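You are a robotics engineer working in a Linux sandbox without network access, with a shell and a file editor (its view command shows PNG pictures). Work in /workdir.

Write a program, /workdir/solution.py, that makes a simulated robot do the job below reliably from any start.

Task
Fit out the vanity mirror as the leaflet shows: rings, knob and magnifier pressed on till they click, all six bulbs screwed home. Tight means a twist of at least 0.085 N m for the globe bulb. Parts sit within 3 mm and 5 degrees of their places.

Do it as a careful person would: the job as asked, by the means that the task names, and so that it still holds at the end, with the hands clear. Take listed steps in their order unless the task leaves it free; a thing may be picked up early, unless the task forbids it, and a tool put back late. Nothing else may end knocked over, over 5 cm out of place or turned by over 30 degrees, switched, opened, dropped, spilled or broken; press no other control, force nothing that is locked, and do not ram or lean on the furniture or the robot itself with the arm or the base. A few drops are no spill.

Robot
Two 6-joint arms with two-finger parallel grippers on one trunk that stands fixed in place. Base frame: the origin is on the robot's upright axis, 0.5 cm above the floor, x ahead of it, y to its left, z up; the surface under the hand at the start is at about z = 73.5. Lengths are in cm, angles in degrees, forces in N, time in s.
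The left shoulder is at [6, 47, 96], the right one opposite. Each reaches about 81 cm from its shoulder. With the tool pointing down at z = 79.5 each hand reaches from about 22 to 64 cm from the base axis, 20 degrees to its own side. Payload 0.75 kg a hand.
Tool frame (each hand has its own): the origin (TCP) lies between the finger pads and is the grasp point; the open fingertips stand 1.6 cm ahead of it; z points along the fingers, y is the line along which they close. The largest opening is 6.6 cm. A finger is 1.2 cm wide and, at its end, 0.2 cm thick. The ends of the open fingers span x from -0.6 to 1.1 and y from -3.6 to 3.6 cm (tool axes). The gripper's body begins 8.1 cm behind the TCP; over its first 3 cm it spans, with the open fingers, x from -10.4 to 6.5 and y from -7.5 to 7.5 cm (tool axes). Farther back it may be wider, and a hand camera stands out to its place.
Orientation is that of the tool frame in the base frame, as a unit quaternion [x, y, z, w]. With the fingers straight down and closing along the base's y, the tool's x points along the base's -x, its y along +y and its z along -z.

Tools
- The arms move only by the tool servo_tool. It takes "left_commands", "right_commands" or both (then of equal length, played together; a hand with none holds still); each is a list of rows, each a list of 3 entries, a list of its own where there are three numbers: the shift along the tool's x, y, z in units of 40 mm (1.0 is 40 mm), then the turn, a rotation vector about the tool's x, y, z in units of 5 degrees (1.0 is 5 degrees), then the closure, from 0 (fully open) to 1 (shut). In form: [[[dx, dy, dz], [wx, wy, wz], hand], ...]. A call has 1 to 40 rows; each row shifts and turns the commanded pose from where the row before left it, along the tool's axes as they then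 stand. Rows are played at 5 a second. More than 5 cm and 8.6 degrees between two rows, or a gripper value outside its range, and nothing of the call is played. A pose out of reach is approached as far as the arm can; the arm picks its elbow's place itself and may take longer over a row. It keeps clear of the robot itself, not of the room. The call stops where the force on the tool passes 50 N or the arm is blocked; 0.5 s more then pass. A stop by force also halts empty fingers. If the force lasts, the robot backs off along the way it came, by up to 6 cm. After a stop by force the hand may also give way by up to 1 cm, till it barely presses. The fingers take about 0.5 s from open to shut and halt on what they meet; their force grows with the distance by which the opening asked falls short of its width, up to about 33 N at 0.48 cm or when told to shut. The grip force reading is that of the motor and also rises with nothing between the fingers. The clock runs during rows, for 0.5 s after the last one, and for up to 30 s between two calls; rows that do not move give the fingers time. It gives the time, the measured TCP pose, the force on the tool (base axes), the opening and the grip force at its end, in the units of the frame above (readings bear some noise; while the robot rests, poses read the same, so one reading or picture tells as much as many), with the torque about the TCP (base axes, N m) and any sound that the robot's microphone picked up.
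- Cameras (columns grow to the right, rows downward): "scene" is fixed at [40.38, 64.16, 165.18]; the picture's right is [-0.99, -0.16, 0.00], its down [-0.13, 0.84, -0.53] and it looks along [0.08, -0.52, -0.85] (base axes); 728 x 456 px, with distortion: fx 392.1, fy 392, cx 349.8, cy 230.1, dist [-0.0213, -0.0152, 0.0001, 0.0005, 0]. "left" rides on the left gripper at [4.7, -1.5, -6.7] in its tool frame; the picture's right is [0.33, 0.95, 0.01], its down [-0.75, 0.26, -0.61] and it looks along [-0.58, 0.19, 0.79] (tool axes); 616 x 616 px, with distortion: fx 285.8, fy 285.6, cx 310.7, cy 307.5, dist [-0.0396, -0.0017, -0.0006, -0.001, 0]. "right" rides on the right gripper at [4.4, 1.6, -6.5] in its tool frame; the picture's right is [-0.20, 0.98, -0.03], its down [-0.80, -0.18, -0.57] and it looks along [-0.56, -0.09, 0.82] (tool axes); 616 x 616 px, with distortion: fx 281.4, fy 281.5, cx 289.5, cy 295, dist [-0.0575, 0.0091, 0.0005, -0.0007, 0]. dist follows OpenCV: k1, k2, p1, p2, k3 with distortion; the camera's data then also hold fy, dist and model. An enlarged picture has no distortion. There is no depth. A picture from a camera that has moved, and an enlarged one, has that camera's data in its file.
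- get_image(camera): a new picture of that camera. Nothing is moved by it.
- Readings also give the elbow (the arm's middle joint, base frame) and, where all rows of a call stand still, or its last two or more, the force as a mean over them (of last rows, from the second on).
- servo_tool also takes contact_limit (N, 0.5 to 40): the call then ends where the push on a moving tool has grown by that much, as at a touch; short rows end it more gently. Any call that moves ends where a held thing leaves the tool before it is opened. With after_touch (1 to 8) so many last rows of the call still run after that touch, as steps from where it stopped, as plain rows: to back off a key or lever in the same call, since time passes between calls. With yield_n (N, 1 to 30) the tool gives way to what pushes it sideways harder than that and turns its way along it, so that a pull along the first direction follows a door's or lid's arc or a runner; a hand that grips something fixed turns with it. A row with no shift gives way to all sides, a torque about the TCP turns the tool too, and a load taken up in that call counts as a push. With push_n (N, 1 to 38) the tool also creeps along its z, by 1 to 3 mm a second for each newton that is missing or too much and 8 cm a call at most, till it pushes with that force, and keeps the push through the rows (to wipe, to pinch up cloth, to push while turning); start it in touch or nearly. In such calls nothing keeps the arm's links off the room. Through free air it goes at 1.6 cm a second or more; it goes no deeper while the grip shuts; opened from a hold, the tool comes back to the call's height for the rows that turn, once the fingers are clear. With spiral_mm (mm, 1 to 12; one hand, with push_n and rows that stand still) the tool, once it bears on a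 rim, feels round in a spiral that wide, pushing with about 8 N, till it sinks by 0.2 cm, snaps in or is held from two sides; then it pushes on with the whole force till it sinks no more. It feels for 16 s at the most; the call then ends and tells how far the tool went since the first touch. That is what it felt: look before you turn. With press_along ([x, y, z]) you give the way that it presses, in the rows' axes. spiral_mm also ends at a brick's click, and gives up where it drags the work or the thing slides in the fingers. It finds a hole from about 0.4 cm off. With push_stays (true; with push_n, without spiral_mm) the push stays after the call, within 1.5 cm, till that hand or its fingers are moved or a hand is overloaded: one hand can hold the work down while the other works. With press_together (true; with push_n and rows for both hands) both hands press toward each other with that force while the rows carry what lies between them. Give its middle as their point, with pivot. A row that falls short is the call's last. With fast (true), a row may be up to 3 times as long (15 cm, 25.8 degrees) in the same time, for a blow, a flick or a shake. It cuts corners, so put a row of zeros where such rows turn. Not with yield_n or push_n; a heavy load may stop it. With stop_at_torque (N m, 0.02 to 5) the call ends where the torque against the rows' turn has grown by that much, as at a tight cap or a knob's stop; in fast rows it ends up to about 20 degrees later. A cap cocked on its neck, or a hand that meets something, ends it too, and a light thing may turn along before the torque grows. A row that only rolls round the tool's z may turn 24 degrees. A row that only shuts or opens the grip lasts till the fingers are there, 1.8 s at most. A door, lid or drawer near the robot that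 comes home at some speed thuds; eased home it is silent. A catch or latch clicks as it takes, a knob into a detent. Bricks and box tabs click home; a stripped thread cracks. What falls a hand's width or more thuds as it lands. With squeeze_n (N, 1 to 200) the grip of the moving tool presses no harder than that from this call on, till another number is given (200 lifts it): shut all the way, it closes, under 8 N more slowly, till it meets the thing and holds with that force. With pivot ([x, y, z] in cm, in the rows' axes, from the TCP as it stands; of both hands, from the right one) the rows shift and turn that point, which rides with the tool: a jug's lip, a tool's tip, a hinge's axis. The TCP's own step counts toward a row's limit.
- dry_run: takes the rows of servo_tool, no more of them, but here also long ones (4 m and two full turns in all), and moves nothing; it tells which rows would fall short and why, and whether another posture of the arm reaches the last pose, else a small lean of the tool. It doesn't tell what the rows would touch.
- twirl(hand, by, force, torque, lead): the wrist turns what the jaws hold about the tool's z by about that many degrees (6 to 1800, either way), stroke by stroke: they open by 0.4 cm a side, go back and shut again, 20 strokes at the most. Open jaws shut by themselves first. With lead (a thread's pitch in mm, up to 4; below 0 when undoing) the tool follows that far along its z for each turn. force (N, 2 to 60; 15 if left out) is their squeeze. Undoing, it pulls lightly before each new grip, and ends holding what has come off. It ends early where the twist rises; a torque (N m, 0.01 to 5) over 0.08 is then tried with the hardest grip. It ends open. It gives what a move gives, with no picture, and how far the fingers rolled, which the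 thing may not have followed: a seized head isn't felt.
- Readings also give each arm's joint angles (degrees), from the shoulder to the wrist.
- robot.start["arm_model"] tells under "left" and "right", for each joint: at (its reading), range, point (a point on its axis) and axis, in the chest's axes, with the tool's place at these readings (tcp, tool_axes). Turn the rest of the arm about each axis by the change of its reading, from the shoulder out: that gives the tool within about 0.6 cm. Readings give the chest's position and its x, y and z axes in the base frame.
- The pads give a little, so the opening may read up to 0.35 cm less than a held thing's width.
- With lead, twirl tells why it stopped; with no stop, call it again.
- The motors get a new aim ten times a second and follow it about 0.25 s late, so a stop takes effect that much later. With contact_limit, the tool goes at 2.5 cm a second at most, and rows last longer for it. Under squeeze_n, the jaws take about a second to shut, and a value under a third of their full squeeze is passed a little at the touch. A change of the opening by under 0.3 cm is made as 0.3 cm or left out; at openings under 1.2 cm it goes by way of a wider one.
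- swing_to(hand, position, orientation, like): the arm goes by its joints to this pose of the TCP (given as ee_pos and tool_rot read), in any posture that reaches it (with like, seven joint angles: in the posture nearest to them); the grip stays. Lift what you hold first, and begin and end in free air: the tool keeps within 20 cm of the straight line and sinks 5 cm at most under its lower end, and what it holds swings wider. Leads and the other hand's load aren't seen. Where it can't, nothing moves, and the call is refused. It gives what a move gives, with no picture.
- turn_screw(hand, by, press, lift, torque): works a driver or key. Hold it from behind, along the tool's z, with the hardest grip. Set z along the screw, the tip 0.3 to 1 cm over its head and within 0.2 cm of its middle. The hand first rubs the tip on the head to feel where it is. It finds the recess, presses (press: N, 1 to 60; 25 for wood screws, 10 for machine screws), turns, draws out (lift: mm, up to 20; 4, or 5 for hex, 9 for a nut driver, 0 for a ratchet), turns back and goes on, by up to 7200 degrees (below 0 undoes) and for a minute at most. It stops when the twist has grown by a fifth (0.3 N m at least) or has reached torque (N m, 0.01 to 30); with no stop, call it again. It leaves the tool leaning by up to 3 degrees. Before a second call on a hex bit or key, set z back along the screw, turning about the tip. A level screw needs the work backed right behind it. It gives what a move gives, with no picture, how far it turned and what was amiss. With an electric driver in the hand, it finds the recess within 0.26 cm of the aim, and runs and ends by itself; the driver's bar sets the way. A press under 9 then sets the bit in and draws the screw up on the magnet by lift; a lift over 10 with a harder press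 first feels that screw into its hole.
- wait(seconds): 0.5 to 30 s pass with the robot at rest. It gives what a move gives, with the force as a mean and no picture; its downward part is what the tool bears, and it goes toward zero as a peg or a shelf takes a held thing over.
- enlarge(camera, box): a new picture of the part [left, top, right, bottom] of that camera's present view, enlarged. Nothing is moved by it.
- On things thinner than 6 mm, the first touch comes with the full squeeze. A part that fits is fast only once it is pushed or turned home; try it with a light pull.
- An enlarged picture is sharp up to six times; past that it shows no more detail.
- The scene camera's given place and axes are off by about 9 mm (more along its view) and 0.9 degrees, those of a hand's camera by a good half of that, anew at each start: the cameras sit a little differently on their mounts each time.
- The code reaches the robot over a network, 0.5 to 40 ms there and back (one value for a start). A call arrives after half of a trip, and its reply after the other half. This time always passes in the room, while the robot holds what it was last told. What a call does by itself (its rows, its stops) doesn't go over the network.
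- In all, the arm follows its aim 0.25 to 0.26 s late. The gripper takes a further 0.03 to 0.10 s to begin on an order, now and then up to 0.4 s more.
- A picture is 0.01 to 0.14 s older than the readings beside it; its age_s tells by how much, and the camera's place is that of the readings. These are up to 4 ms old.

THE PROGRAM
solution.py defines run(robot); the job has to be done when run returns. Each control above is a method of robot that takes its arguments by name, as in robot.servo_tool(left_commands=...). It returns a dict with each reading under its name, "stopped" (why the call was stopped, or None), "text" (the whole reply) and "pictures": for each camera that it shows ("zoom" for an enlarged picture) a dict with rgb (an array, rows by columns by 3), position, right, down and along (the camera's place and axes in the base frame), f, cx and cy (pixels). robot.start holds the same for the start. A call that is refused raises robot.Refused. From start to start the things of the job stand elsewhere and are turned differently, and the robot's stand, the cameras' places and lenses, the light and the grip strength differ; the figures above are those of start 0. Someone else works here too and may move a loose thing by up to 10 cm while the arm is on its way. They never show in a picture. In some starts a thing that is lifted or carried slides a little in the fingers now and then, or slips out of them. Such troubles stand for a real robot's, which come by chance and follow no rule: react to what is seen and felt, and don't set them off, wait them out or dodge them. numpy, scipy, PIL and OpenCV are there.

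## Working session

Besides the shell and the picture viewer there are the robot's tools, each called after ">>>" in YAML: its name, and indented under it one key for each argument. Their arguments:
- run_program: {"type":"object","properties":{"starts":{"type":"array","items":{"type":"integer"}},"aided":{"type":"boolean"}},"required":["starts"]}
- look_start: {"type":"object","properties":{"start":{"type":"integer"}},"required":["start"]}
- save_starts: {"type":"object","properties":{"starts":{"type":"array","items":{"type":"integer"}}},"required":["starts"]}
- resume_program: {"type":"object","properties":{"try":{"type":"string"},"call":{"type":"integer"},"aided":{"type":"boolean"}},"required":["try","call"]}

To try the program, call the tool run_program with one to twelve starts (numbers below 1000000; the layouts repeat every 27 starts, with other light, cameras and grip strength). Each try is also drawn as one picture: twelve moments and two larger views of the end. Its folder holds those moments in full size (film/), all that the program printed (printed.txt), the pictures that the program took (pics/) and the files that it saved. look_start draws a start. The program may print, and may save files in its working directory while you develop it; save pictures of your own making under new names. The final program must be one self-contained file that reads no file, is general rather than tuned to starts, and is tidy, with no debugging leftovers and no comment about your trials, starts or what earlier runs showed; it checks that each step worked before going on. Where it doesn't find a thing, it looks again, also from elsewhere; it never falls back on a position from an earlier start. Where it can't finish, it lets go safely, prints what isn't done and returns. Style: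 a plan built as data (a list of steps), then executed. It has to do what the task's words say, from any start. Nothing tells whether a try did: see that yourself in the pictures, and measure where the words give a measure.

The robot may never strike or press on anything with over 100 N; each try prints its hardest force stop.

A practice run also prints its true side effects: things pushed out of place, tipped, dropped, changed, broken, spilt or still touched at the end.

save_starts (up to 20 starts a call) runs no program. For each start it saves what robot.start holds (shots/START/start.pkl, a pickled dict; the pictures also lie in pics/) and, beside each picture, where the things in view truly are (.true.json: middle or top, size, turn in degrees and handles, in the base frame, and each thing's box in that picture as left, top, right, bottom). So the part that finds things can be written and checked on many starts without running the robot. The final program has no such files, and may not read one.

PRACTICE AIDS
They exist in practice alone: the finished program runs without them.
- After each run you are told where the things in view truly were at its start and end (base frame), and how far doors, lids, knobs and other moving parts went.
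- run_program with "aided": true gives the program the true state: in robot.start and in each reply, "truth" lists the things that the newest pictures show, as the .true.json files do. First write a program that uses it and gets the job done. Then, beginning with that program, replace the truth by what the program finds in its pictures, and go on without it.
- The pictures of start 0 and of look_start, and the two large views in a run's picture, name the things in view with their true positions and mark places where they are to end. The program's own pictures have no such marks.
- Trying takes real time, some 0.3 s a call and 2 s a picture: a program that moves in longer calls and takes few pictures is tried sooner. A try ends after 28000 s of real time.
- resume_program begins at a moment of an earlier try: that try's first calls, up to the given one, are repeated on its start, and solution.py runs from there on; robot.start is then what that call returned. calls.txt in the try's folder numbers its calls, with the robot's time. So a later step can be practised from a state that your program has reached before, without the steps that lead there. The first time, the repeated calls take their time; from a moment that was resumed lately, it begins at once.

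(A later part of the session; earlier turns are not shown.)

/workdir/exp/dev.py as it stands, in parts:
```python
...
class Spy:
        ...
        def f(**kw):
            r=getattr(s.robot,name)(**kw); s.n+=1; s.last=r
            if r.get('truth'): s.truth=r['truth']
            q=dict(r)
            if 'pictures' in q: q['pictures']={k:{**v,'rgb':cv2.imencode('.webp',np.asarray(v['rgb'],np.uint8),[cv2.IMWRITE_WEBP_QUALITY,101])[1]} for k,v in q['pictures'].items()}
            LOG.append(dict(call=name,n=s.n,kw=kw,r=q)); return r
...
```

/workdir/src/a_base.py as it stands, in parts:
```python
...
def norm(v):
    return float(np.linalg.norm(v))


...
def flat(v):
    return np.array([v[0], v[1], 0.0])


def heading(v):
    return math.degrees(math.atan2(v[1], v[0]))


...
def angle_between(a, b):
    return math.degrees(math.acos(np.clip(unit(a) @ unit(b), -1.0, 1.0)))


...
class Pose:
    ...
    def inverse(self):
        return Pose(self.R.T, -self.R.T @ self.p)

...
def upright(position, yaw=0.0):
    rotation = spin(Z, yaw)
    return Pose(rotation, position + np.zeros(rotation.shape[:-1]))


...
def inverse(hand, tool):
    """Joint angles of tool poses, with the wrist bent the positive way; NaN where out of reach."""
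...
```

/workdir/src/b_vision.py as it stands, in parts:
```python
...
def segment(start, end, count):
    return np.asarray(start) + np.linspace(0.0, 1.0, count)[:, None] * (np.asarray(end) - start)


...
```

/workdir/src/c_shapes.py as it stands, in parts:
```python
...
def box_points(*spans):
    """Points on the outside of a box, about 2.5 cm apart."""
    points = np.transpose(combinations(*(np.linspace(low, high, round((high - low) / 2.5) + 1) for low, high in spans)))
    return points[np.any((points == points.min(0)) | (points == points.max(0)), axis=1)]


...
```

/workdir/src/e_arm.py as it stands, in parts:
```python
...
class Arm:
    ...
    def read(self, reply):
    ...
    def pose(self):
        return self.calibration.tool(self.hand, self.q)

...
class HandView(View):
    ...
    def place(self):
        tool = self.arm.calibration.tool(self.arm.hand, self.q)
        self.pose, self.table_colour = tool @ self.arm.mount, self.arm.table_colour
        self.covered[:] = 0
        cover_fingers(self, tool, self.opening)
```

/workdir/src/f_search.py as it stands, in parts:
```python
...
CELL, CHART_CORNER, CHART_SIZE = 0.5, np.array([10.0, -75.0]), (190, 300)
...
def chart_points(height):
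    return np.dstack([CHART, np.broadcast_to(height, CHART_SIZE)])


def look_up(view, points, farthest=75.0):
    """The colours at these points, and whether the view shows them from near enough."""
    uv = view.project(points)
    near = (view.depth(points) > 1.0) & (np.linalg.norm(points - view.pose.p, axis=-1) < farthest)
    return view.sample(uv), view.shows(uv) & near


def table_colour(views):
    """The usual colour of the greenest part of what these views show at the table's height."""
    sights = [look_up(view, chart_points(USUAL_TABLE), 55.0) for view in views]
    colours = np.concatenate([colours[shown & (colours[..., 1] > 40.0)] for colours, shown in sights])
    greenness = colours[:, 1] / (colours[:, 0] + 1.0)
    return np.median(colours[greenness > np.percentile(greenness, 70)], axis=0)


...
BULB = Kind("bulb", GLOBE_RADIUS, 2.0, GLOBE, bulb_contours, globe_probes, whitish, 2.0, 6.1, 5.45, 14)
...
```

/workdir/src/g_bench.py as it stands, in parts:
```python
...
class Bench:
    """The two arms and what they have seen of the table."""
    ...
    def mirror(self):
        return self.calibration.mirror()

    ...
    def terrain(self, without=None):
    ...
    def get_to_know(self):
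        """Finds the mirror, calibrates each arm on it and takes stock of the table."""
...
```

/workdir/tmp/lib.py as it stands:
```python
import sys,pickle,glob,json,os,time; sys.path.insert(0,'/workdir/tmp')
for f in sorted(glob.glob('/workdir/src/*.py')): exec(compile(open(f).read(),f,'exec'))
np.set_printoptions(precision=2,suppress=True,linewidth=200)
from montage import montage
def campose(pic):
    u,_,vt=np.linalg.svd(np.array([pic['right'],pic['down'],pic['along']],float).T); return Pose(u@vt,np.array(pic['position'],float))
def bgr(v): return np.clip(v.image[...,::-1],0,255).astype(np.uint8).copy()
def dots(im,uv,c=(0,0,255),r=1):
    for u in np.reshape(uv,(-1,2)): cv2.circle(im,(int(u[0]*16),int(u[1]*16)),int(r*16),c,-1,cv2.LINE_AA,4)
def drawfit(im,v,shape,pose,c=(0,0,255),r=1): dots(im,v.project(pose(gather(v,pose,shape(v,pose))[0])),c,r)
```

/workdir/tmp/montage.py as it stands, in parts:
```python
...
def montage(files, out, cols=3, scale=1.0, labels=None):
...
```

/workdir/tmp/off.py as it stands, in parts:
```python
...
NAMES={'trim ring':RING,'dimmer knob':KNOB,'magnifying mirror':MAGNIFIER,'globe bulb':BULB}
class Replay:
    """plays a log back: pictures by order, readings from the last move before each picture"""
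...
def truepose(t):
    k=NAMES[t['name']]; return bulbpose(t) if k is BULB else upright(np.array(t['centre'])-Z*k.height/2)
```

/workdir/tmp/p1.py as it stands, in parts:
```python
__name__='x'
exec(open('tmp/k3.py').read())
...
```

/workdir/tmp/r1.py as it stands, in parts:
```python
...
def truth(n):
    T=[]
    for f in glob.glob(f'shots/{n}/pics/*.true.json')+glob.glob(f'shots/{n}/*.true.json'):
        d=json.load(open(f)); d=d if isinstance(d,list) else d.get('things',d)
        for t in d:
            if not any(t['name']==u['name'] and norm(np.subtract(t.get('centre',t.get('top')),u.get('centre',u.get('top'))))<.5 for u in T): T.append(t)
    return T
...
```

>>> run_program:
  starts: [30,35,42,48,50,49,27,39]
  aided: true

```text
start 30: the program ran to its end; ended at 76 s after 50 calls; force stops 0; side effects: none; picture: runs/018_start30/film.png
truly, at the start (base frame, cm): vanity mirror middle [48.3, -8.1, 76.1], turned -97.0 degrees; trim ring middle [40.7, -26.0, 74.6], turned 63.0 degrees; trim ring middle [32.6, -28.9, 74.6], turned -176.0 degrees; trim ring middle [56.5, -27.7, 74.6], turned -94.0 degrees; trim ring middle [39.5, -46.1, 74.6], turned -30.0 degrees; trim ring middle [66.0, -24.1, 74.6], turned -138.0 degrees; trim ring middle [63.3, -34.0, 74.6], turned -143.0 degrees; globe bulb middle [68.6, 9.1, 75.6], turned 170.0 degrees; globe bulb middle [75.8, 21.4, 75.6], turned -152.0 degrees; globe bulb middle [46.1, 36.5, 75.6], turned -74.0 degrees; globe bulb middle [34.4, 23.1, 75.6], turned 66.0 degrees; globe bulb middle [41.0, 11.7, 75.6], turned -101.0 degrees; globe bulb middle [63.2, 14.4, 75.5], turned 168.0 degrees; dimmer knob middle [58.9, -36.0, 74.8], turned -62.0 degrees; magnifying mirror middle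 [56.2, -43.2, 74.7], turned -129.0 degrees; bulb rack middle [52.1, 20.9, 75.0], turned -94.0 degrees
truly, at the end (base frame, cm): vanity mirror middle [48.3, -8.1, 76.1], turned -97.0 degrees; trim ring middle [40.7, -26.0, 74.6], turned 63.0 degrees; trim ring middle [32.6, -28.9, 74.6], turned -176.0 degrees; trim ring middle [56.5, -27.7, 74.6], turned -94.0 degrees; trim ring middle [39.5, -46.1, 74.6], turned -30.0 degrees; trim ring middle [66.0, -24.1, 74.6], turned -138.0 degrees; trim ring middle [63.3, -34.0, 74.6], turned -143.0 degrees; globe bulb middle [68.6, 9.1, 75.6], turned 170.0 degrees; globe bulb middle [75.8, 21.4, 75.6], turned -152.0 degrees; globe bulb middle [46.1, 36.5, 75.6], turned -74.0 degrees; globe bulb middle [34.4, 23.1, 75.6], turned 66.0 degrees; globe bulb middle [41.0, 11.7, 75.6], turned -101.0 degrees; globe bulb middle [63.2, 14.4, 75.5], turned 168.0 degrees; dimmer knob middle [58.9, -36.0, 74.8], turned -62.0 degrees; magnifying mirror middle [56.2, -43.2, 74.7], turned -129.0 degrees; bulb rack middle [52.1, 20.9, 75.0], turned -94.0 degrees

start 35: the program ran to its end; ended at 76 s after 50 calls; force stops 0; side effects: none; picture: runs/018_start35/film.png
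truly, at the start (base frame, cm): vanity mirror middle [45.7, 7.4, 76.9], turned -87.0 degrees; trim ring middle [69.3, -22.5, 75.5], turned 160.0 degrees; trim ring middle [50.0, -16.1, 75.5], turned 26.0 degrees; trim ring middle [37.2, -13.8, 75.5], turned 145.0 degrees; trim ring middle [63.8, -19.9, 75.5], turned -163.0 degrees; trim ring middle [46.0, -30.9, 75.5], turned 158.0 degrees; trim ring middle [32.7, -27.9, 75.5], turned -20.0 degrees; globe bulb middle [68.6, 33.0, 76.3], turned 12.0 degrees; globe bulb middle [29.6, 27.3, 76.4], turned 115.0 degrees; globe bulb middle [35.2, 52.4, 76.4], turned 87.0 degrees; globe bulb middle [58.8, 47.5, 76.4], turned -69.0 degrees; globe bulb middle [31.1, 38.7, 76.4], turned -8.0 degrees; globe bulb middle [29.1, 43.6, 76.4], turned 137.0 degrees; dimmer knob middle [28.3, 5.5, 75.7], turned -116.0 degrees; magnifying mirror middle [64.1, 6.6, 75.6], turned -77.0 degrees; bulb rack middle [44.1, 35.9, 75.9], turned -89.0 degrees
truly, at the end (base frame, cm): vanity mirror middle [45.7, 7.4, 76.9], turned -87.0 degrees; trim ring middle [69.3, -22.5, 75.5], turned 160.0 degrees; trim ring middle [50.0, -16.1, 75.5], turned 26.0 degrees; trim ring middle [37.2, -13.8, 75.5], turned 145.0 degrees; trim ring middle [63.8, -19.9, 75.5], turned -163.0 degrees; trim ring middle [46.0, -30.9, 75.5], turned 158.0 degrees; trim ring middle [32.7, -27.9, 75.5], turned -20.0 degrees; globe bulb middle [68.6, 33.0, 76.3], turned 12.0 degrees; globe bulb middle [35.2, 52.4, 76.4], turned 87.0 degrees; globe bulb middle [58.8, 47.5, 76.4], turned -69.0 degrees; globe bulb middle [31.1, 38.7, 76.4], turned -8.0 degrees; globe bulb middle [29.1, 43.6, 76.4], turned 137.0 degrees; dimmer knob middle [28.3, 5.5, 75.7], turned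 -116.0 degrees; magnifying mirror middle [64.1, 6.6, 75.6], turned -77.0 degrees; bulb rack middle [44.1, 35.9, 75.9], turned -89.0 degrees

start 42: the program ran to its end; ended at 76 s after 50 calls; force stops 0; side effects: none; picture: runs/018_start42/film.png
truly, at the start (base frame, cm): vanity mirror middle [47.4, -6.7, 75.4], turned 176.0 degrees; trim ring middle [39.9, -32.4, 74.0], turned -167.0 degrees; trim ring middle [45.8, -28.8, 74.0], turned -120.0 degrees; trim ring middle [62.5, -29.6, 74.0], turned -7.0 degrees; trim ring middle [38.1, -38.0, 74.0], turned -120.0 degrees; trim ring middle [54.0, -27.6, 74.0], turned -108.0 degrees; trim ring middle [54.7, -35.3, 74.0], turned 46.0 degrees; globe bulb middle [38.9, 12.5, 74.8], turned -104.0 degrees; globe bulb middle [50.9, 14.2, 74.9], turned -133.0 degrees; globe bulb middle [30.1, 21.2, 74.9], turned -130.0 degrees; globe bulb middle [39.3, 20.3, 75.4], turned 64.0 degrees; globe bulb middle [43.8, 41.7, 74.9], turned -137.0 degrees; globe bulb middle [66.5, 34.6, 74.9], turned 130.0 degrees; dimmer knob middle [30.2, -29.4, 74.2], turned 162.0 degrees; magnifying mirror middle [46.1, -38.8, 74.1], turned -13.0 degrees; bulb rack middle [47.3, 27.5, 74.4], turned -93.0 degrees
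truly, at the end (base frame, cm): vanity mirror middle [47.4, -6.7, 75.4], turned 176.0 degrees; trim ring middle [39.9, -32.4, 74.0], turned -167.0 degrees; trim ring middle [45.8, -28.8, 74.0], turned -120.0 degrees; trim ring middle [62.5, -29.6, 74.0], turned -7.0 degrees; trim ring middle [38.1, -38.0, 74.0], turned -120.0 degrees; trim ring middle [54.0, -27.6, 74.0], turned -108.0 degrees; trim ring middle [54.7, -35.3, 74.0], turned 46.0 degrees; globe bulb middle [38.9, 12.5, 74.8], turned -104.0 degrees; globe bulb middle [50.9, 14.2, 74.9], turned -133.0 degrees; globe bulb middle [30.1, 21.2, 74.9], turned -130.0 degrees; globe bulb middle [39.3, 20.3, 75.4], turned 64.0 degrees; globe bulb middle [43.8, 41.7, 74.9], turned -137.0 degrees; globe bulb middle [66.5, 34.6, 74.9], turned 130.0 degrees; dimmer knob middle [30.2, -29.4, 74.2], turned 162.0 degrees; magnifying mirror middle [46.1, -38.8, 74.1], turned -13.0 degrees; bulb rack middle [47.3, 27.5, 74.4], turned -93.0 degrees

start 48: the program ran to its end; ended at 76 s after 50 calls; force stops 0; side effects: none; picture: runs/018_start48/film.png
truly, at the start (base frame, cm): vanity mirror middle [50.9, -2.1, 75.8], turned -8.0 degrees; trim ring middle [30.8, -22.7, 74.4], turned 22.0 degrees; trim ring middle [45.2, -36.7, 74.4], turned 76.0 degrees; trim ring middle [61.4, -27.3, 74.4], turned 29.0 degrees; trim ring middle [51.5, -42.6, 74.4], turned 95.0 degrees; trim ring middle [67.7, -35.6, 74.4], turned -56.0 degrees; trim ring middle [34.8, -39.8, 74.4], turned 6.0 degrees; globe bulb middle [63.2, 31.6, 75.4], turned 69.0 degrees; globe bulb middle [35.5, 32.6, 75.4], turned -23.0 degrees; globe bulb middle [64.7, 20.1, 75.4], turned 53.0 degrees; globe bulb middle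 [59.0, 16.8, 75.3], turned -86.0 degrees; globe bulb middle [56.1, 40.1, 75.4], turned -87.0 degrees; globe bulb middle [32.1, 20.4, 75.3], turned 92.0 degrees; dimmer knob middle [40.1, -27.8, 74.6], turned -58.0 degrees; magnifying mirror middle [55.3, -26.7, 74.5], turned 105.0 degrees; bulb rack middle [49.0, 25.8, 74.8], turned -96.0 degrees
truly, at the end (base frame, cm): vanity mirror middle [50.9, -2.1, 75.8], turned -8.0 degrees; trim ring middle [30.8, -22.7, 74.4], turned 22.0 degrees; trim ring middle [45.2, -36.7, 74.4], turned 76.0 degrees; trim ring middle [61.4, -27.3, 74.4], turned 29.0 degrees; trim ring middle [51.5, -42.6, 74.4], turned 95.0 degrees; trim ring middle [67.7, -35.6, 74.4], turned -56.0 degrees; trim ring middle [34.8, -39.8, 74.4], turned 6.0 degrees; globe bulb middle [35.5, 32.6, 75.4], turned -23.0 degrees; globe bulb middle [64.7, 20.1, 75.4], turned 53.0 degrees; globe bulb middle [59.0, 16.8, 75.3], turned -86.0 degrees; globe bulb middle [56.1, 40.1, 75.4], turned -87.0 degrees; globe bulb middle [32.1, 20.4, 75.3], turned 92.0 degrees; dimmer knob middle [40.1, -27.8, 74.6], turned -58.0 degrees; magnifying mirror middle [55.3, -26.7, 74.5], turned 105.0 degrees; bulb rack middle [49.0, 25.8, 74.8], turned -96.0 degrees

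start 50: the program ran to its end; ended at 78 s after 50 calls; force stops 0; side effects: none; picture: runs/018_start50/film.png
truly, at the start (base frame, cm): vanity mirror middle [48.3, 4.7, 75.7], turned -179.0 degrees; trim ring middle [65.6, -25.0, 74.2], turned 138.0 degrees; trim ring middle [50.1, -40.7, 74.2], turned -125.0 degrees; trim ring middle [52.1, -19.8, 74.2], turned 132.0 degrees; trim ring middle [43.5, -22.6, 74.2], turned -7.0 degrees; trim ring middle [71.0, -18.8, 74.2], turned 18.0 degrees; trim ring middle [60.6, -33.0, 74.2], turned 46.0 degrees; globe bulb middle [62.4, 25.8, 75.2], turned 55.0 degrees; globe bulb middle [45.0, 36.3, 76.5], turned 34.0 degrees; globe bulb middle [31.8, 31.7, 75.2], turned -97.0 degrees; globe bulb middle [44.5, 25.8, 77.3], turned 160.0 degrees; globe bulb middle [35.9, 38.0, 75.2], turned 149.0 degrees; globe bulb middle [62.7, 35.0, 75.1], turned 32.0 degrees; dimmer knob middle [46.2, -32.4, 74.4], turned -95.0 degrees; magnifying mirror middle [57.8, -25.4, 74.3], turned -33.0 degrees; bulb rack middle [44.8, 29.2, 74.6], turned -94.0 degrees
truly, at the end (base frame, cm): vanity mirror middle [48.3, 4.7, 75.7], turned -179.0 degrees; trim ring middle [65.6, -25.0, 74.2], turned 138.0 degrees; trim ring middle [50.1, -40.7, 74.2], turned -125.0 degrees; trim ring middle [52.1, -19.8, 74.2], turned 132.0 degrees; trim ring middle [43.5, -22.6, 74.2], turned -7.0 degrees; trim ring middle [71.0, -18.8, 74.2], turned 18.0 degrees; trim ring middle [60.6, -33.0, 74.2], turned 46.0 degrees; globe bulb middle [62.4, 25.8, 75.2], turned 55.0 degrees; globe bulb middle [45.0, 36.3, 76.5], turned 34.0 degrees; globe bulb middle [31.8, 31.7, 75.2], turned -97.0 degrees; globe bulb middle [44.5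, 25.8, 77.3], turned 160.0 degrees; globe bulb middle [35.9, 38.0, 75.2], turned 149.0 degrees; globe bulb middle [62.7, 35.0, 75.1], turned 32.0 degrees; dimmer knob middle [46.2, -32.4, 74.4], turned -95.0 degrees; magnifying mirror middle [57.8, -25.4, 74.3], turned -33.0 degrees; bulb rack middle [44.8, 29.2, 74.6], turned -94.0 degrees

start 49: the program ran to its end; ended at 77 s after 50 calls; force stops 0; side effects: none; picture: runs/018_start49/film.png
truly, at the start (base frame, cm): vanity mirror middle [43.3, -4.1, 75.7], turned -179.0 degrees; trim ring middle [48.5, -21.4, 74.3], turned 25.0 degrees; trim ring middle [35.5, -44.3, 74.3], turned -169.0 degrees; trim ring middle [66.1, -16.2, 74.3], turned -170.0 degrees; trim ring middle [58.5, -39.7, 74.3], turned 5.0 degrees; trim ring middle [43.6, -31.4, 74.3], turned -151.0 degrees; trim ring middle [32.1, -32.3, 74.3], turned 69.0 degrees; globe bulb middle [64.1, 34.1, 75.2], turned 40.0 degrees; globe bulb middle [64.2, 23.0, 75.1], turned 24.0 degrees; globe bulb middle [50.5, 36.4, 75.1], turned -62.0 degrees; globe bulb middle [36.7, 35.4, 75.1], turned 130.0 degrees; globe bulb middle [64.1, -5.4, 75.2], turned -162.0 degrees; globe bulb middle [63.2, 10.3, 75.1], turned 73.0 degrees; dimmer knob middle [39.5, -24.8, 74.5], turned 47.0 degrees; magnifying mirror middle [54.9, -29.5, 74.4], turned -165.0 degrees; bulb rack middle [46.0, 24.2, 74.7], turned -89.0 degrees
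truly, at the end (base frame, cm): vanity mirror middle [43.3, -4.1, 75.7], turned -179.0 degrees; trim ring middle [48.5, -21.4, 74.3], turned 25.0 degrees; trim ring middle [35.5, -44.3, 74.3], turned -169.0 degrees; trim ring middle [66.1, -16.2, 74.3], turned -170.0 degrees; trim ring middle [58.5, -39.7, 74.3], turned 5.0 degrees; trim ring middle [43.6, -31.4, 74.3], turned -151.0 degrees; trim ring middle [32.1, -32.3, 74.3], turned 69.0 degrees; globe bulb middle [64.1, 34.1, 75.2], turned 40.0 degrees; globe bulb middle [64.2, 23.0, 75.1], turned 24.0 degrees; globe bulb middle [50.5, 36.4, 75.1], turned -62.0 degrees; globe bulb middle [36.7, 35.4, 75.1], turned 130.0 degrees; globe bulb middle [64.1, -5.4, 75.2], turned -162.0 degrees; globe bulb middle [63.2, 10.3, 75.1], turned 73.0 degrees; dimmer knob middle [39.5, -24.8, 74.5], turned 47.0 degrees; magnifying mirror middle [54.9, -29.5, 74.4], turned -165.0 degrees; bulb rack middle [46.0, 24.2, 74.7], turned -89.0 degrees

start 27: the program ran to its end; ended at 77 s after 50 calls; force stops 0; side effects: none; picture: runs/018_start27/film.png
truly, at the start (base frame, cm): vanity mirror middle [52.8, 6.6, 75.6], turned -102.0 degrees; trim ring middle [57.7, -17.9, 74.1], turned -90.0 degrees; trim ring middle [45.6, -36.5, 74.1], turned -11.0 degrees; trim ring middle [43.1, -25.7, 74.1], turned 157.0 degrees; trim ring middle [53.0, -21.4, 74.1], turned -124.0 degrees; trim ring middle [39.3, -32.5, 74.1], turned -60.0 degrees; trim ring middle [55.7, -27.3, 74.1], turned -63.0 degrees; globe bulb middle [72.7, 27.7, 75.0], turned 75.0 degrees; globe bulb middle [53.7, 43.7, 75.1], turned 165.0 degrees; globe bulb middle [64.2, 40.9, 75.5], turned -164.0 degrees; globe bulb middle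 [70.7, 37.6, 75.1], turned 17.0 degrees; globe bulb middle [46.2, 48.9, 75.0], turned 26.0 degrees; globe bulb middle [43.2, 36.7, 75.0], turned 136.0 degrees; dimmer knob middle [55.4, -37.0, 74.3], turned 28.0 degrees; magnifying mirror middle [63.7, -22.7, 74.2], turned 172.0 degrees; bulb rack middle [56.0, 32.2, 74.5], turned 86.0 degrees
truly, at the end (base frame, cm): vanity mirror middle [52.8, 6.6, 75.6], turned -102.0 degrees; trim ring middle [57.7, -17.9, 74.1], turned -90.0 degrees; trim ring middle [45.6, -36.5, 74.1], turned -11.0 degrees; trim ring middle [43.1, -25.7, 74.1], turned 157.0 degrees; trim ring middle [53.0, -21.4, 74.1], turned -124.0 degrees; trim ring middle [39.3, -32.5, 74.1], turned -60.0 degrees; trim ring middle [55.7, -27.3, 74.1], turned -63.0 degrees; globe bulb middle [72.7, 27.7, 75.0], turned 75.0 degrees; globe bulb middle [53.7, 43.7, 75.1], turned 165.0 degrees; globe bulb middle [64.2, 40.9, 75.5], turned -164.0 degrees; globe bulb middle [70.7, 37.6, 75.1], turned 17.0 degrees; globe bulb middle [46.2, 48.9, 75.0], turned 26.0 degrees; globe bulb middle [43.2, 36.7, 75.0], turned 136.0 degrees; dimmer knob middle [55.4, -37.0, 74.3], turned 28.0 degrees; magnifying mirror middle [63.7, -22.7, 74.2], turned 172.0 degrees; bulb rack middle [56.0, 32.2, 74.5], turned 86.0 degrees

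start 39: the program ran to its end; ended at 75 s after 50 calls; force stops 0; side effects: none; picture: runs/018_start39/film.png
truly, at the start (base frame, cm): vanity mirror middle [43.3, -9.2, 76.7], turned -80.0 degrees; trim ring middle [35.1, -40.6, 75.3], turned 120.0 degrees; trim ring middle [50.5, -35.4, 75.3], turned -115.0 degrees; trim ring middle [40.3, -35.7, 75.3], turned 3.0 degrees; trim ring middle [59.4, -28.1, 75.3], turned 178.0 degrees; trim ring middle [69.0, -41.4, 75.3], turned 169.0 degrees; trim ring middle [56.9, -37.1, 75.3], turned 14.0 degrees; globe bulb middle [27.6, 10.7, 76.1], turned -177.0 degrees; globe bulb middle [45.1, 11.4, 76.2], turned 72.0 degrees; globe bulb middle [30.1, 33.3, 76.1], turned 15.0 degrees; globe bulb middle [60.2, 27.2, 76.1], turned 109.0 degrees; globe bulb middle [25.5, 19.2, 76.1], turned 157.0 degrees; globe bulb middle [59.3, 13.3, 76.2], turned -91.0 degrees; dimmer knob middle [34.0, -31.1, 75.5], turned 101.0 degrees; magnifying mirror middle [58.9, -50.1, 75.4], turned -15.0 degrees; bulb rack middle [39.3, 18.9, 75.7], turned -84.0 degrees
truly, at the end (base frame, cm): vanity mirror middle [43.3, -9.2, 76.7], turned -80.0 degrees; trim ring middle [35.1, -40.6, 75.3], turned 120.0 degrees; trim ring middle [50.5, -35.4, 75.3], turned -115.0 degrees; trim ring middle [40.3, -35.7, 75.3], turned 3.0 degrees; trim ring middle [59.4, -28.1, 75.3], turned 178.0 degrees; trim ring middle [69.0, -41.4, 75.3], turned 169.0 degrees; trim ring middle [56.9, -37.1, 75.3], turned 14.0 degrees; globe bulb middle [27.6, 10.7, 76.1], turned -177.0 degrees; globe bulb middle [45.1, 11.4, 76.2], turned 72.0 degrees; globe bulb middle [30.1, 33.3, 76.1], turned 15.0 degrees; globe bulb middle [60.2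, 27.2, 76.1], turned 109.0 degrees; globe bulb middle [25.5, 19.2, 76.1], turned 157.0 degrees; globe bulb middle [59.3, 13.3, 76.2], turned -91.0 degrees; dimmer knob middle [34.0, -31.1, 75.5], turned 101.0 degrees; magnifying mirror middle [58.9, -50.1, 75.4], turned -15.0 degrees; bulb rack middle [39.3, 18.9, 75.7], turned -84.0 degrees
```

```bash
cd /workdir
cat > tmp/c5.py <<'E'
exec(open('tmp/off.py').read())
ts=Bench.take_stock
def keep(s,views,wanted): s.views=views; t0=time.time(); ts(s,views,wanted); s.dt=time.time()-t0
Bench.take_stock=keep
def check(B,T):
    m=[t for t in T if t['name']=='vanity mirror'][0]; D=upright(np.add(m['centre'],[0,0,.5]),m['yaw'])@B.mirror.inverse(); used=set(); E=[];AX=[];bad=[]
    for t in T:
        if t['name'] not in NAMES: continue
        P=truepose(t); c=[p for p in B.loose if p.kind is NAMES[t['name']]]; p=min(c,key=lambda p:norm((D@p.pose).p-P.p)) if c else None
        e=norm(flat((D@p.pose).p-P.p)) if p else 9
        if e>1.5: bad.append((t['name'],t['centre'])); continue
        used.add(p); E.append(e)
        if p.kind is BULB: AX.append((round(angle_between((D@p.pose).R[:,2],P.R[:,2])),round((D@p.pose).p[2]-P.p[2],1)))
    r=[t for t in T if t['name']=='bulb rack'][0]; R=D@B.rack if B.rack else None
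    print(f'  err {np.mean(E):.2f} {np.max(E):.2f} axes',' '.join(f'{a}/{z}' for a,z in AX),'rack',R and ((R.p-r['centre'])[:2],round((heading(R.R[:,0])-r['yaw']+90)%180-90)),'leaf',B.leaflet and (B.leaflet.p[:2],round(heading(B.leaflet.R[:,0]))),'MISS',bad,'FALSE',[(p.kind.name,p.pose.p) for p in B.loose if p not in used])
def plan_image(B):
    t=B.terrain(); im=cv2.applyColorMap(np.uint8(np.clip((t.layers[...,0]-B.table)*25,0,255)),cv2.COLORMAP_JET); best=np.zeros(CHART_SIZE+(3,)); w=np.zeros(CHART_SIZE)+1e-9
    for v in B.views:
        v.place(); P=chart_points(B.table); c,s=look_up(v,P); k=s*(30/np.linalg.norm(P-v.pose.p,axis=-1))**8; best+=c*k[...,None]; w+=k
    pic=cv2.resize(np.uint8(best/w[...,None])[...,::-1],None,fx=2,fy=2); ed=cv2.Canny(np.uint8(np.clip((t.layers[...,0]-B.table)*25,0,255)),20,40); pic[ed>0]=(0,0,255)
    pic[cv2.Canny(cv2.resize(B.on_table*255,None,fx=2,fy=2,interpolation=0),20,40)>0]=(255,255,0); return pic[::-1,::-1].copy()
if __name__=='__main__':
  ims=[]
  for n in sys.argv[1:] or (30,35,42,48,50,49,27,39):
    rb=Replay(f'018_start{n}'); B=Bench(rb); t0=time.time(); B.get_to_know(); print(n,round(time.time()-t0),round(B.dt),end=''); check(B,rb.T); ims.append(plan_image(B))
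    for a in B.arms: a.robot=None
  montage(ims,'tmp/m0.png',3,1)
E
python tmp/c5.py
```

```text
30 14 6  err 0.21 0.42 axes 30/0.2 2/0.1 4/0.2 4/0.2 2/0.3 10/0.1 rack (array([-0.04, -0.09]), 0) leaf (array([ 74.5, -19.5]), 4) MISS [] FALSE []
35 13 5  err 0.23 0.61 axes 6/0.1 5/0.2 22/0.2 2/0.2 3/0.2 4/0.2 rack (array([-0.2 ,  0.12]), -1) leaf (array([70.5,  5. ]), -8) MISS [('trim ring', [50.0, -16.1, 75.5])] FALSE [('ring', array([51.5 , 31.5 , 76.64]))]
42 13 6  err 0.26 0.63 axes 8/0.2 4/0.2 29/0.2 8/0.1 3/0.1 2/0.1 rack (array([-0.08, -0.05]), -1) leaf (array([66.5,  5.5]), -8) MISS [('trim ring', [38.1, -38.0, 74.0])] FALSE [('ring', array([38.  , 24.  , 75.49]))]
48 13 6  err 0.31 0.53 axes 2/0.0 4/0.1 4/0.1 8/0.1 4/0.0 6/0.0 rack (array([-0.23, -0.35]), 2) leaf (array([70.5, -2.5]), -4) MISS [('trim ring', [30.8, -22.7, 74.4])] FALSE [('ring', array([55. , 21.5, 75.8]))]
50 13 6  err 0.30 0.77 axes 6/0.2 47/-2.0 157/0.2 2/0.1 7/0.1 rack None leaf (array([73.5, 17. ]), -2) MISS [('globe bulb', [44.5, 25.8, 77.3])] FALSE [('bulb', array([57.66,  9.96, 78.22]))]
49 12 5  err 0.32 0.64 axes 2/0.2 9/0.1 6/0.0 30/0.1 105/0.2 6/0.2 rack (array([-0.63, -0.07]), -1) leaf (array([70.5, -8. ]), 0) MISS [] FALSE []
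27 13 6  err 0.20 0.41 axes 7/0.1 5/0.1 24/0.1 7/0.1 7/0.2 7/0.1 rack None leaf (array([77.5,  0. ]), -12) MISS [] FALSE []
39 12 5  err 0.27 0.47 axes 9/0.1 3/0.2 6/0.1 31/0.1 2/0.2 rack (array([-0.23, -0.22]), 0) leaf (array([ 65.5, -12.5]), 4) MISS [('trim ring', [40.3, -35.7, 75.3]), ('globe bulb', [30.1, 33.3, 76.1])] FALSE [('ring', array([32.  , 14.  , 76.67])), ('bulb', array([30.05,  0.01, 79.19]))]
```

View /workdir/tmp/m0.png

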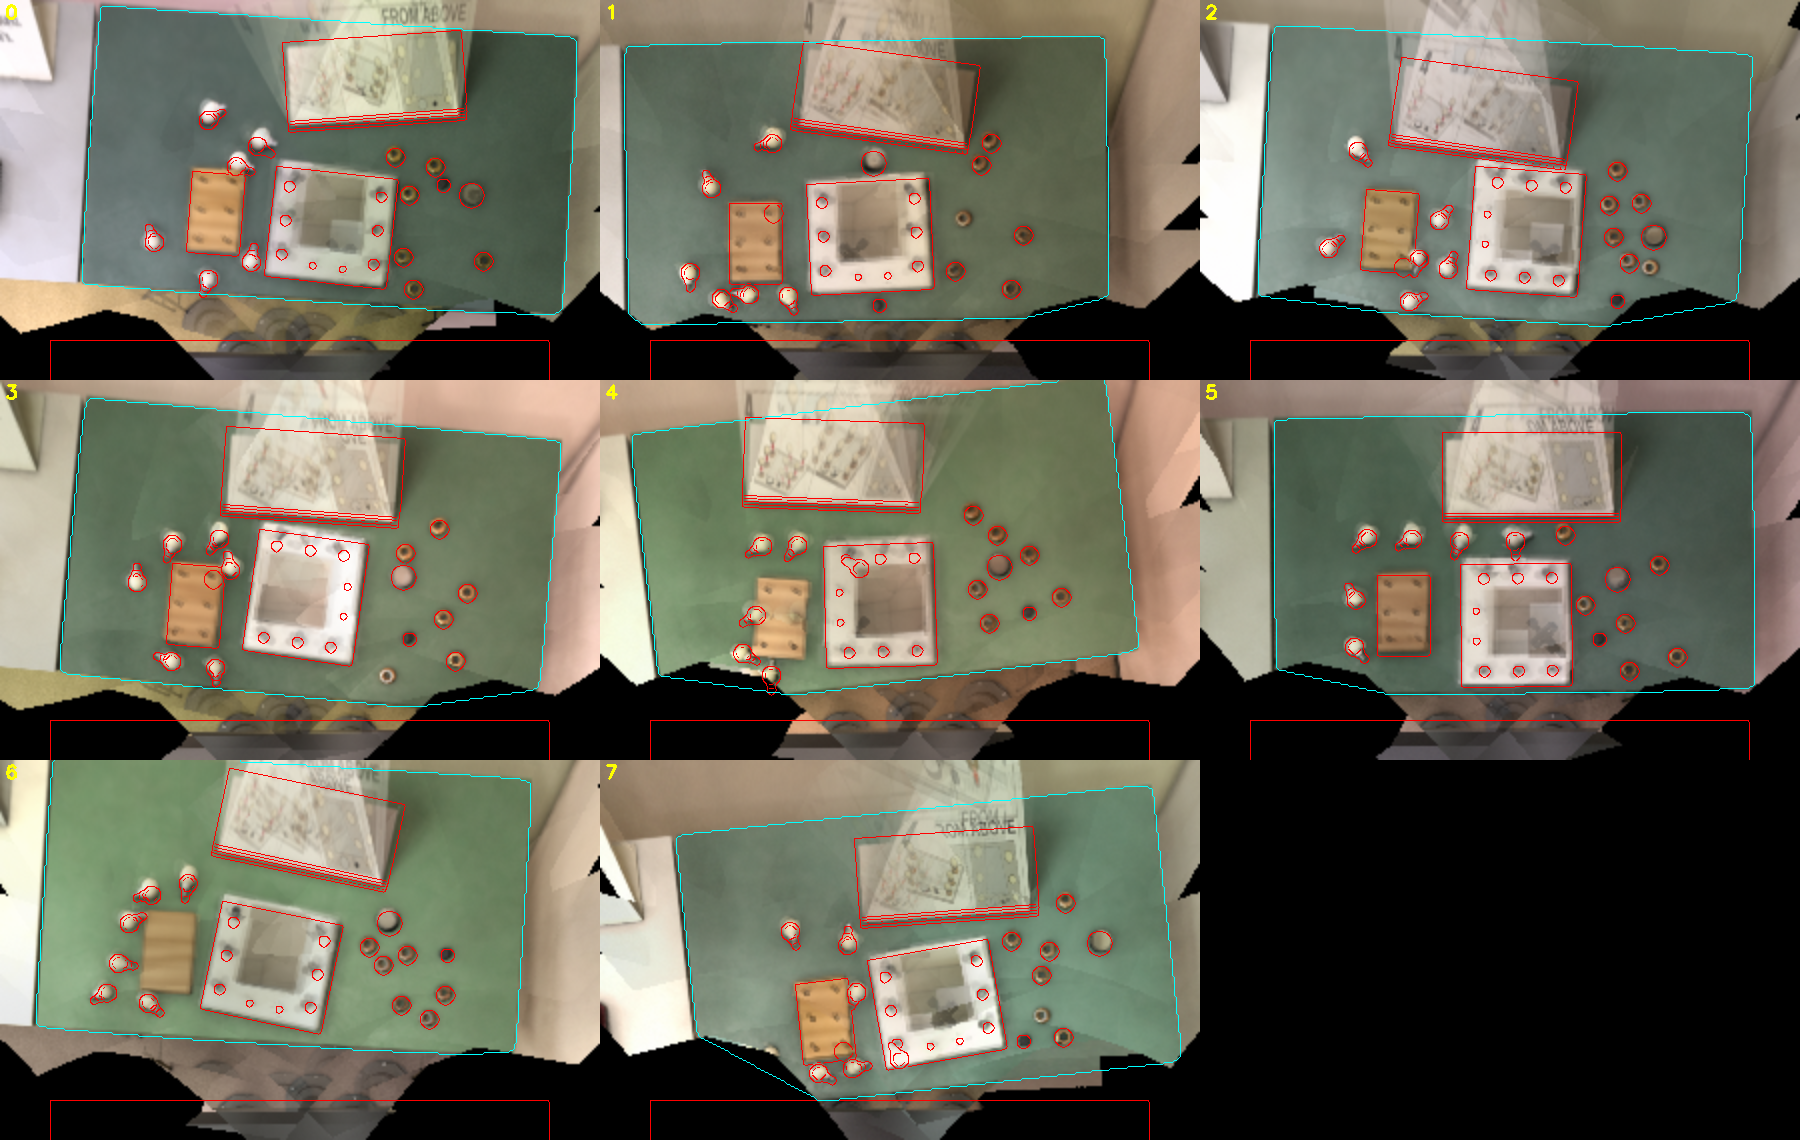

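```bash
cd /workdir && cat > tmp/c6.py <<'E'
__name__='x'
exec(open('tmp/c5.py').read())
import collections
Bench.take_stock=lambda s,views,w: setattr(s,'views',views)
out=[]
for n in (30,35,42,48,50,49,27,39):
    rb=Replay(f'018_start{n}'); B=Bench(rb); B.get_to_know()
    for a in B.arms: a.robot=None
    for v in B.views: v.image=v.image.astype(np.float16)
    pickle.dump((B,rb.T),open(f'tmp/b{n}.pkl','wb'))
E
sed -i "s/__name__='x'/ARGV=1/" tmp/c6.py; sed -i "s/^if __name__=='__main__':/if 'ARGV' not in globals():/" tmp/c5.py; python tmp/c6.py
cat > tmp/c7.py <<'E'
ARGV=1
exec(open('tmp/c5.py').read())
import collections
def loadb(n):
    B,T=pickle.load(open(f'tmp/b{n}.pkl','rb'))
    for v in B.views: v.image=v.image.astype(np.float32); v.place()
    return B,T
S=collections.defaultdict(list)
for n in (30,35,42,48,50,49,27,39):
    B,T=loadb(n); m=[t for t in T if t['name']=='vanity mirror'][0]; D=B.mirror@upright(np.add(m['centre'],[0,0,.5]),m['yaw']).inverse()
    for a in B.arms:
        V=[v for v in B.views if v.arm is a]; pts=B.mirror(np.r_[segment([-13,-12,0],[13,-12,0],20),segment([-14,-12,0],[-14,12,0],20),segment([14,-12,0],[14,12,0],20)])
        W=np.median(np.concatenate([c[s] for c,s in (look_up(v,pts,55) for v in V)]),0)
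        def F(c): r,g,b=np.log((c+8)/(W+8)).T; return np.c_[r-g,r-b,g]
        tf=F(a.table_colour[None])[0]; S['tablecol'].append(tf[None])
        for v in V:
            def add(k,p): c,s=look_up(v,p,55); f=F(c[s]); S[k].append(np.c_[f,f[:,0]/tf[0]])
            add('plate',pts); P=chart_points(B.table)[60:110:3,30:110:3].reshape(-1,3); add('table',P[[min(norm(flat(p-t['centre'])) for t in T)>7 for p in P]] if v is V[5] or v is V[7] else P[:0]+1) if a.hand=='right' and (v is V[5] or v is V[7]) else 0
            add('glass',B.mirror(box_points((-6,6),(-4,10),(0,0))))
            for t in T:
                if t['name'] in NAMES:
                    k=NAMES[t['name']]; add(k.name,k.probes(k,(D@truepose(t)).p[None],v.pose.p)[0][0])
                if t['name']=='bulb rack': add('rack',(D@upright(t['centre'],t['yaw']+90))(box_points((-1,1),(-1,1),(1,1))*[3,3,1]))
for k,v in S.items(): print(k); print(np.percentile(np.concatenate(v),[2,10,25,50,75,90,98],axis=0).T)
E
python tmp/c7.py
```

```text
tablecol
[[-0.23 -0.22 -0.21 -0.18 -0.16 -0.15 -0.12]
 [-0.12 -0.11 -0.11 -0.07 -0.01  0.07  0.12]
 [-0.87 -0.77 -0.74 -0.65 -0.54 -0.48 -0.37]]
plate
[[-0.04 -0.02 -0.01  0.    0.01  0.02  0.03]
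 [-0.06 -0.03 -0.01  0.    0.02  0.04  0.06]
 [-0.49 -0.11 -0.04  0.    0.04  0.07  0.11]
 [-0.18 -0.09 -0.04 -0.    0.04  0.1   0.23]]
glass
[[-0.03  0.    0.05  0.06  0.07  0.09  0.12]
 [-0.06  0.08  0.12  0.15  0.18  0.22  0.28]
 [-1.12 -0.74 -0.53 -0.39 -0.24 -0.15  0.  ]
 [-0.76 -0.53 -0.42 -0.34 -0.24 -0.02  0.16]]
ring
[[-0.01  0.12  0.21  0.28  0.34  0.39  0.43]
 [-0.02  0.34  0.51  0.62  0.74  0.83  0.91]
 [-1.06 -0.94 -0.83 -0.71 -0.57 -0.36  0.04]
 [-3.77 -2.49 -2.1  -1.63 -1.12 -0.66  0.07]]
bulb
[[-0.06 -0.05 -0.02  0.01  0.03  0.05  0.11]
 [-0.08 -0.03  0.02  0.09  0.16  0.2   0.31]
 [-0.77 -0.39 -0.17 -0.01  0.09  0.15  0.18]
 [-0.69 -0.32 -0.19 -0.04  0.1   0.25  0.33]]
knob
[[-0.08 -0.02 -0.    0.03  0.05  0.09  0.14]
 [-0.06 -0.04 -0.02  0.03  0.07  0.11  0.22]
 [-1.7  -1.6  -1.53 -1.43 -1.08 -0.88 -0.57]
 [-1.18 -0.67 -0.33 -0.14  0.    0.13  0.37]]
magnifier
[[-0.02  0.    0.04  0.06  0.09  0.14  0.18]
 [ 0.    0.08  0.13  0.16  0.21  0.25  0.31]
 [-1.09 -0.77 -0.63 -0.46 -0.34 -0.23 -0.08]
 [-1.58 -1.23 -0.54 -0.36 -0.19 -0.    0.11]]
rack
[[ 0.14  0.16  0.18  0.21  0.23  0.24  0.26]
 [ 0.28  0.42  0.47  0.54  0.6   0.66  0.71]
 [-0.6  -0.52 -0.47 -0.37 -0.29 -0.22 -0.15]
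 [-1.72 -1.29 -1.16 -1.06 -0.96 -0.87 -0.66]]
table
[[-0.22 -0.2  -0.16 -0.14 -0.12 -0.01  0.17]
 [-0.11 -0.09 -0.07 -0.03  0.11  0.15  0.34]
 [-1.04 -0.93 -0.81 -0.71 -0.61 -0.53 -0.41]
 [-1.06  0.03  0.83  0.9   0.95  1.    1.05]]
```

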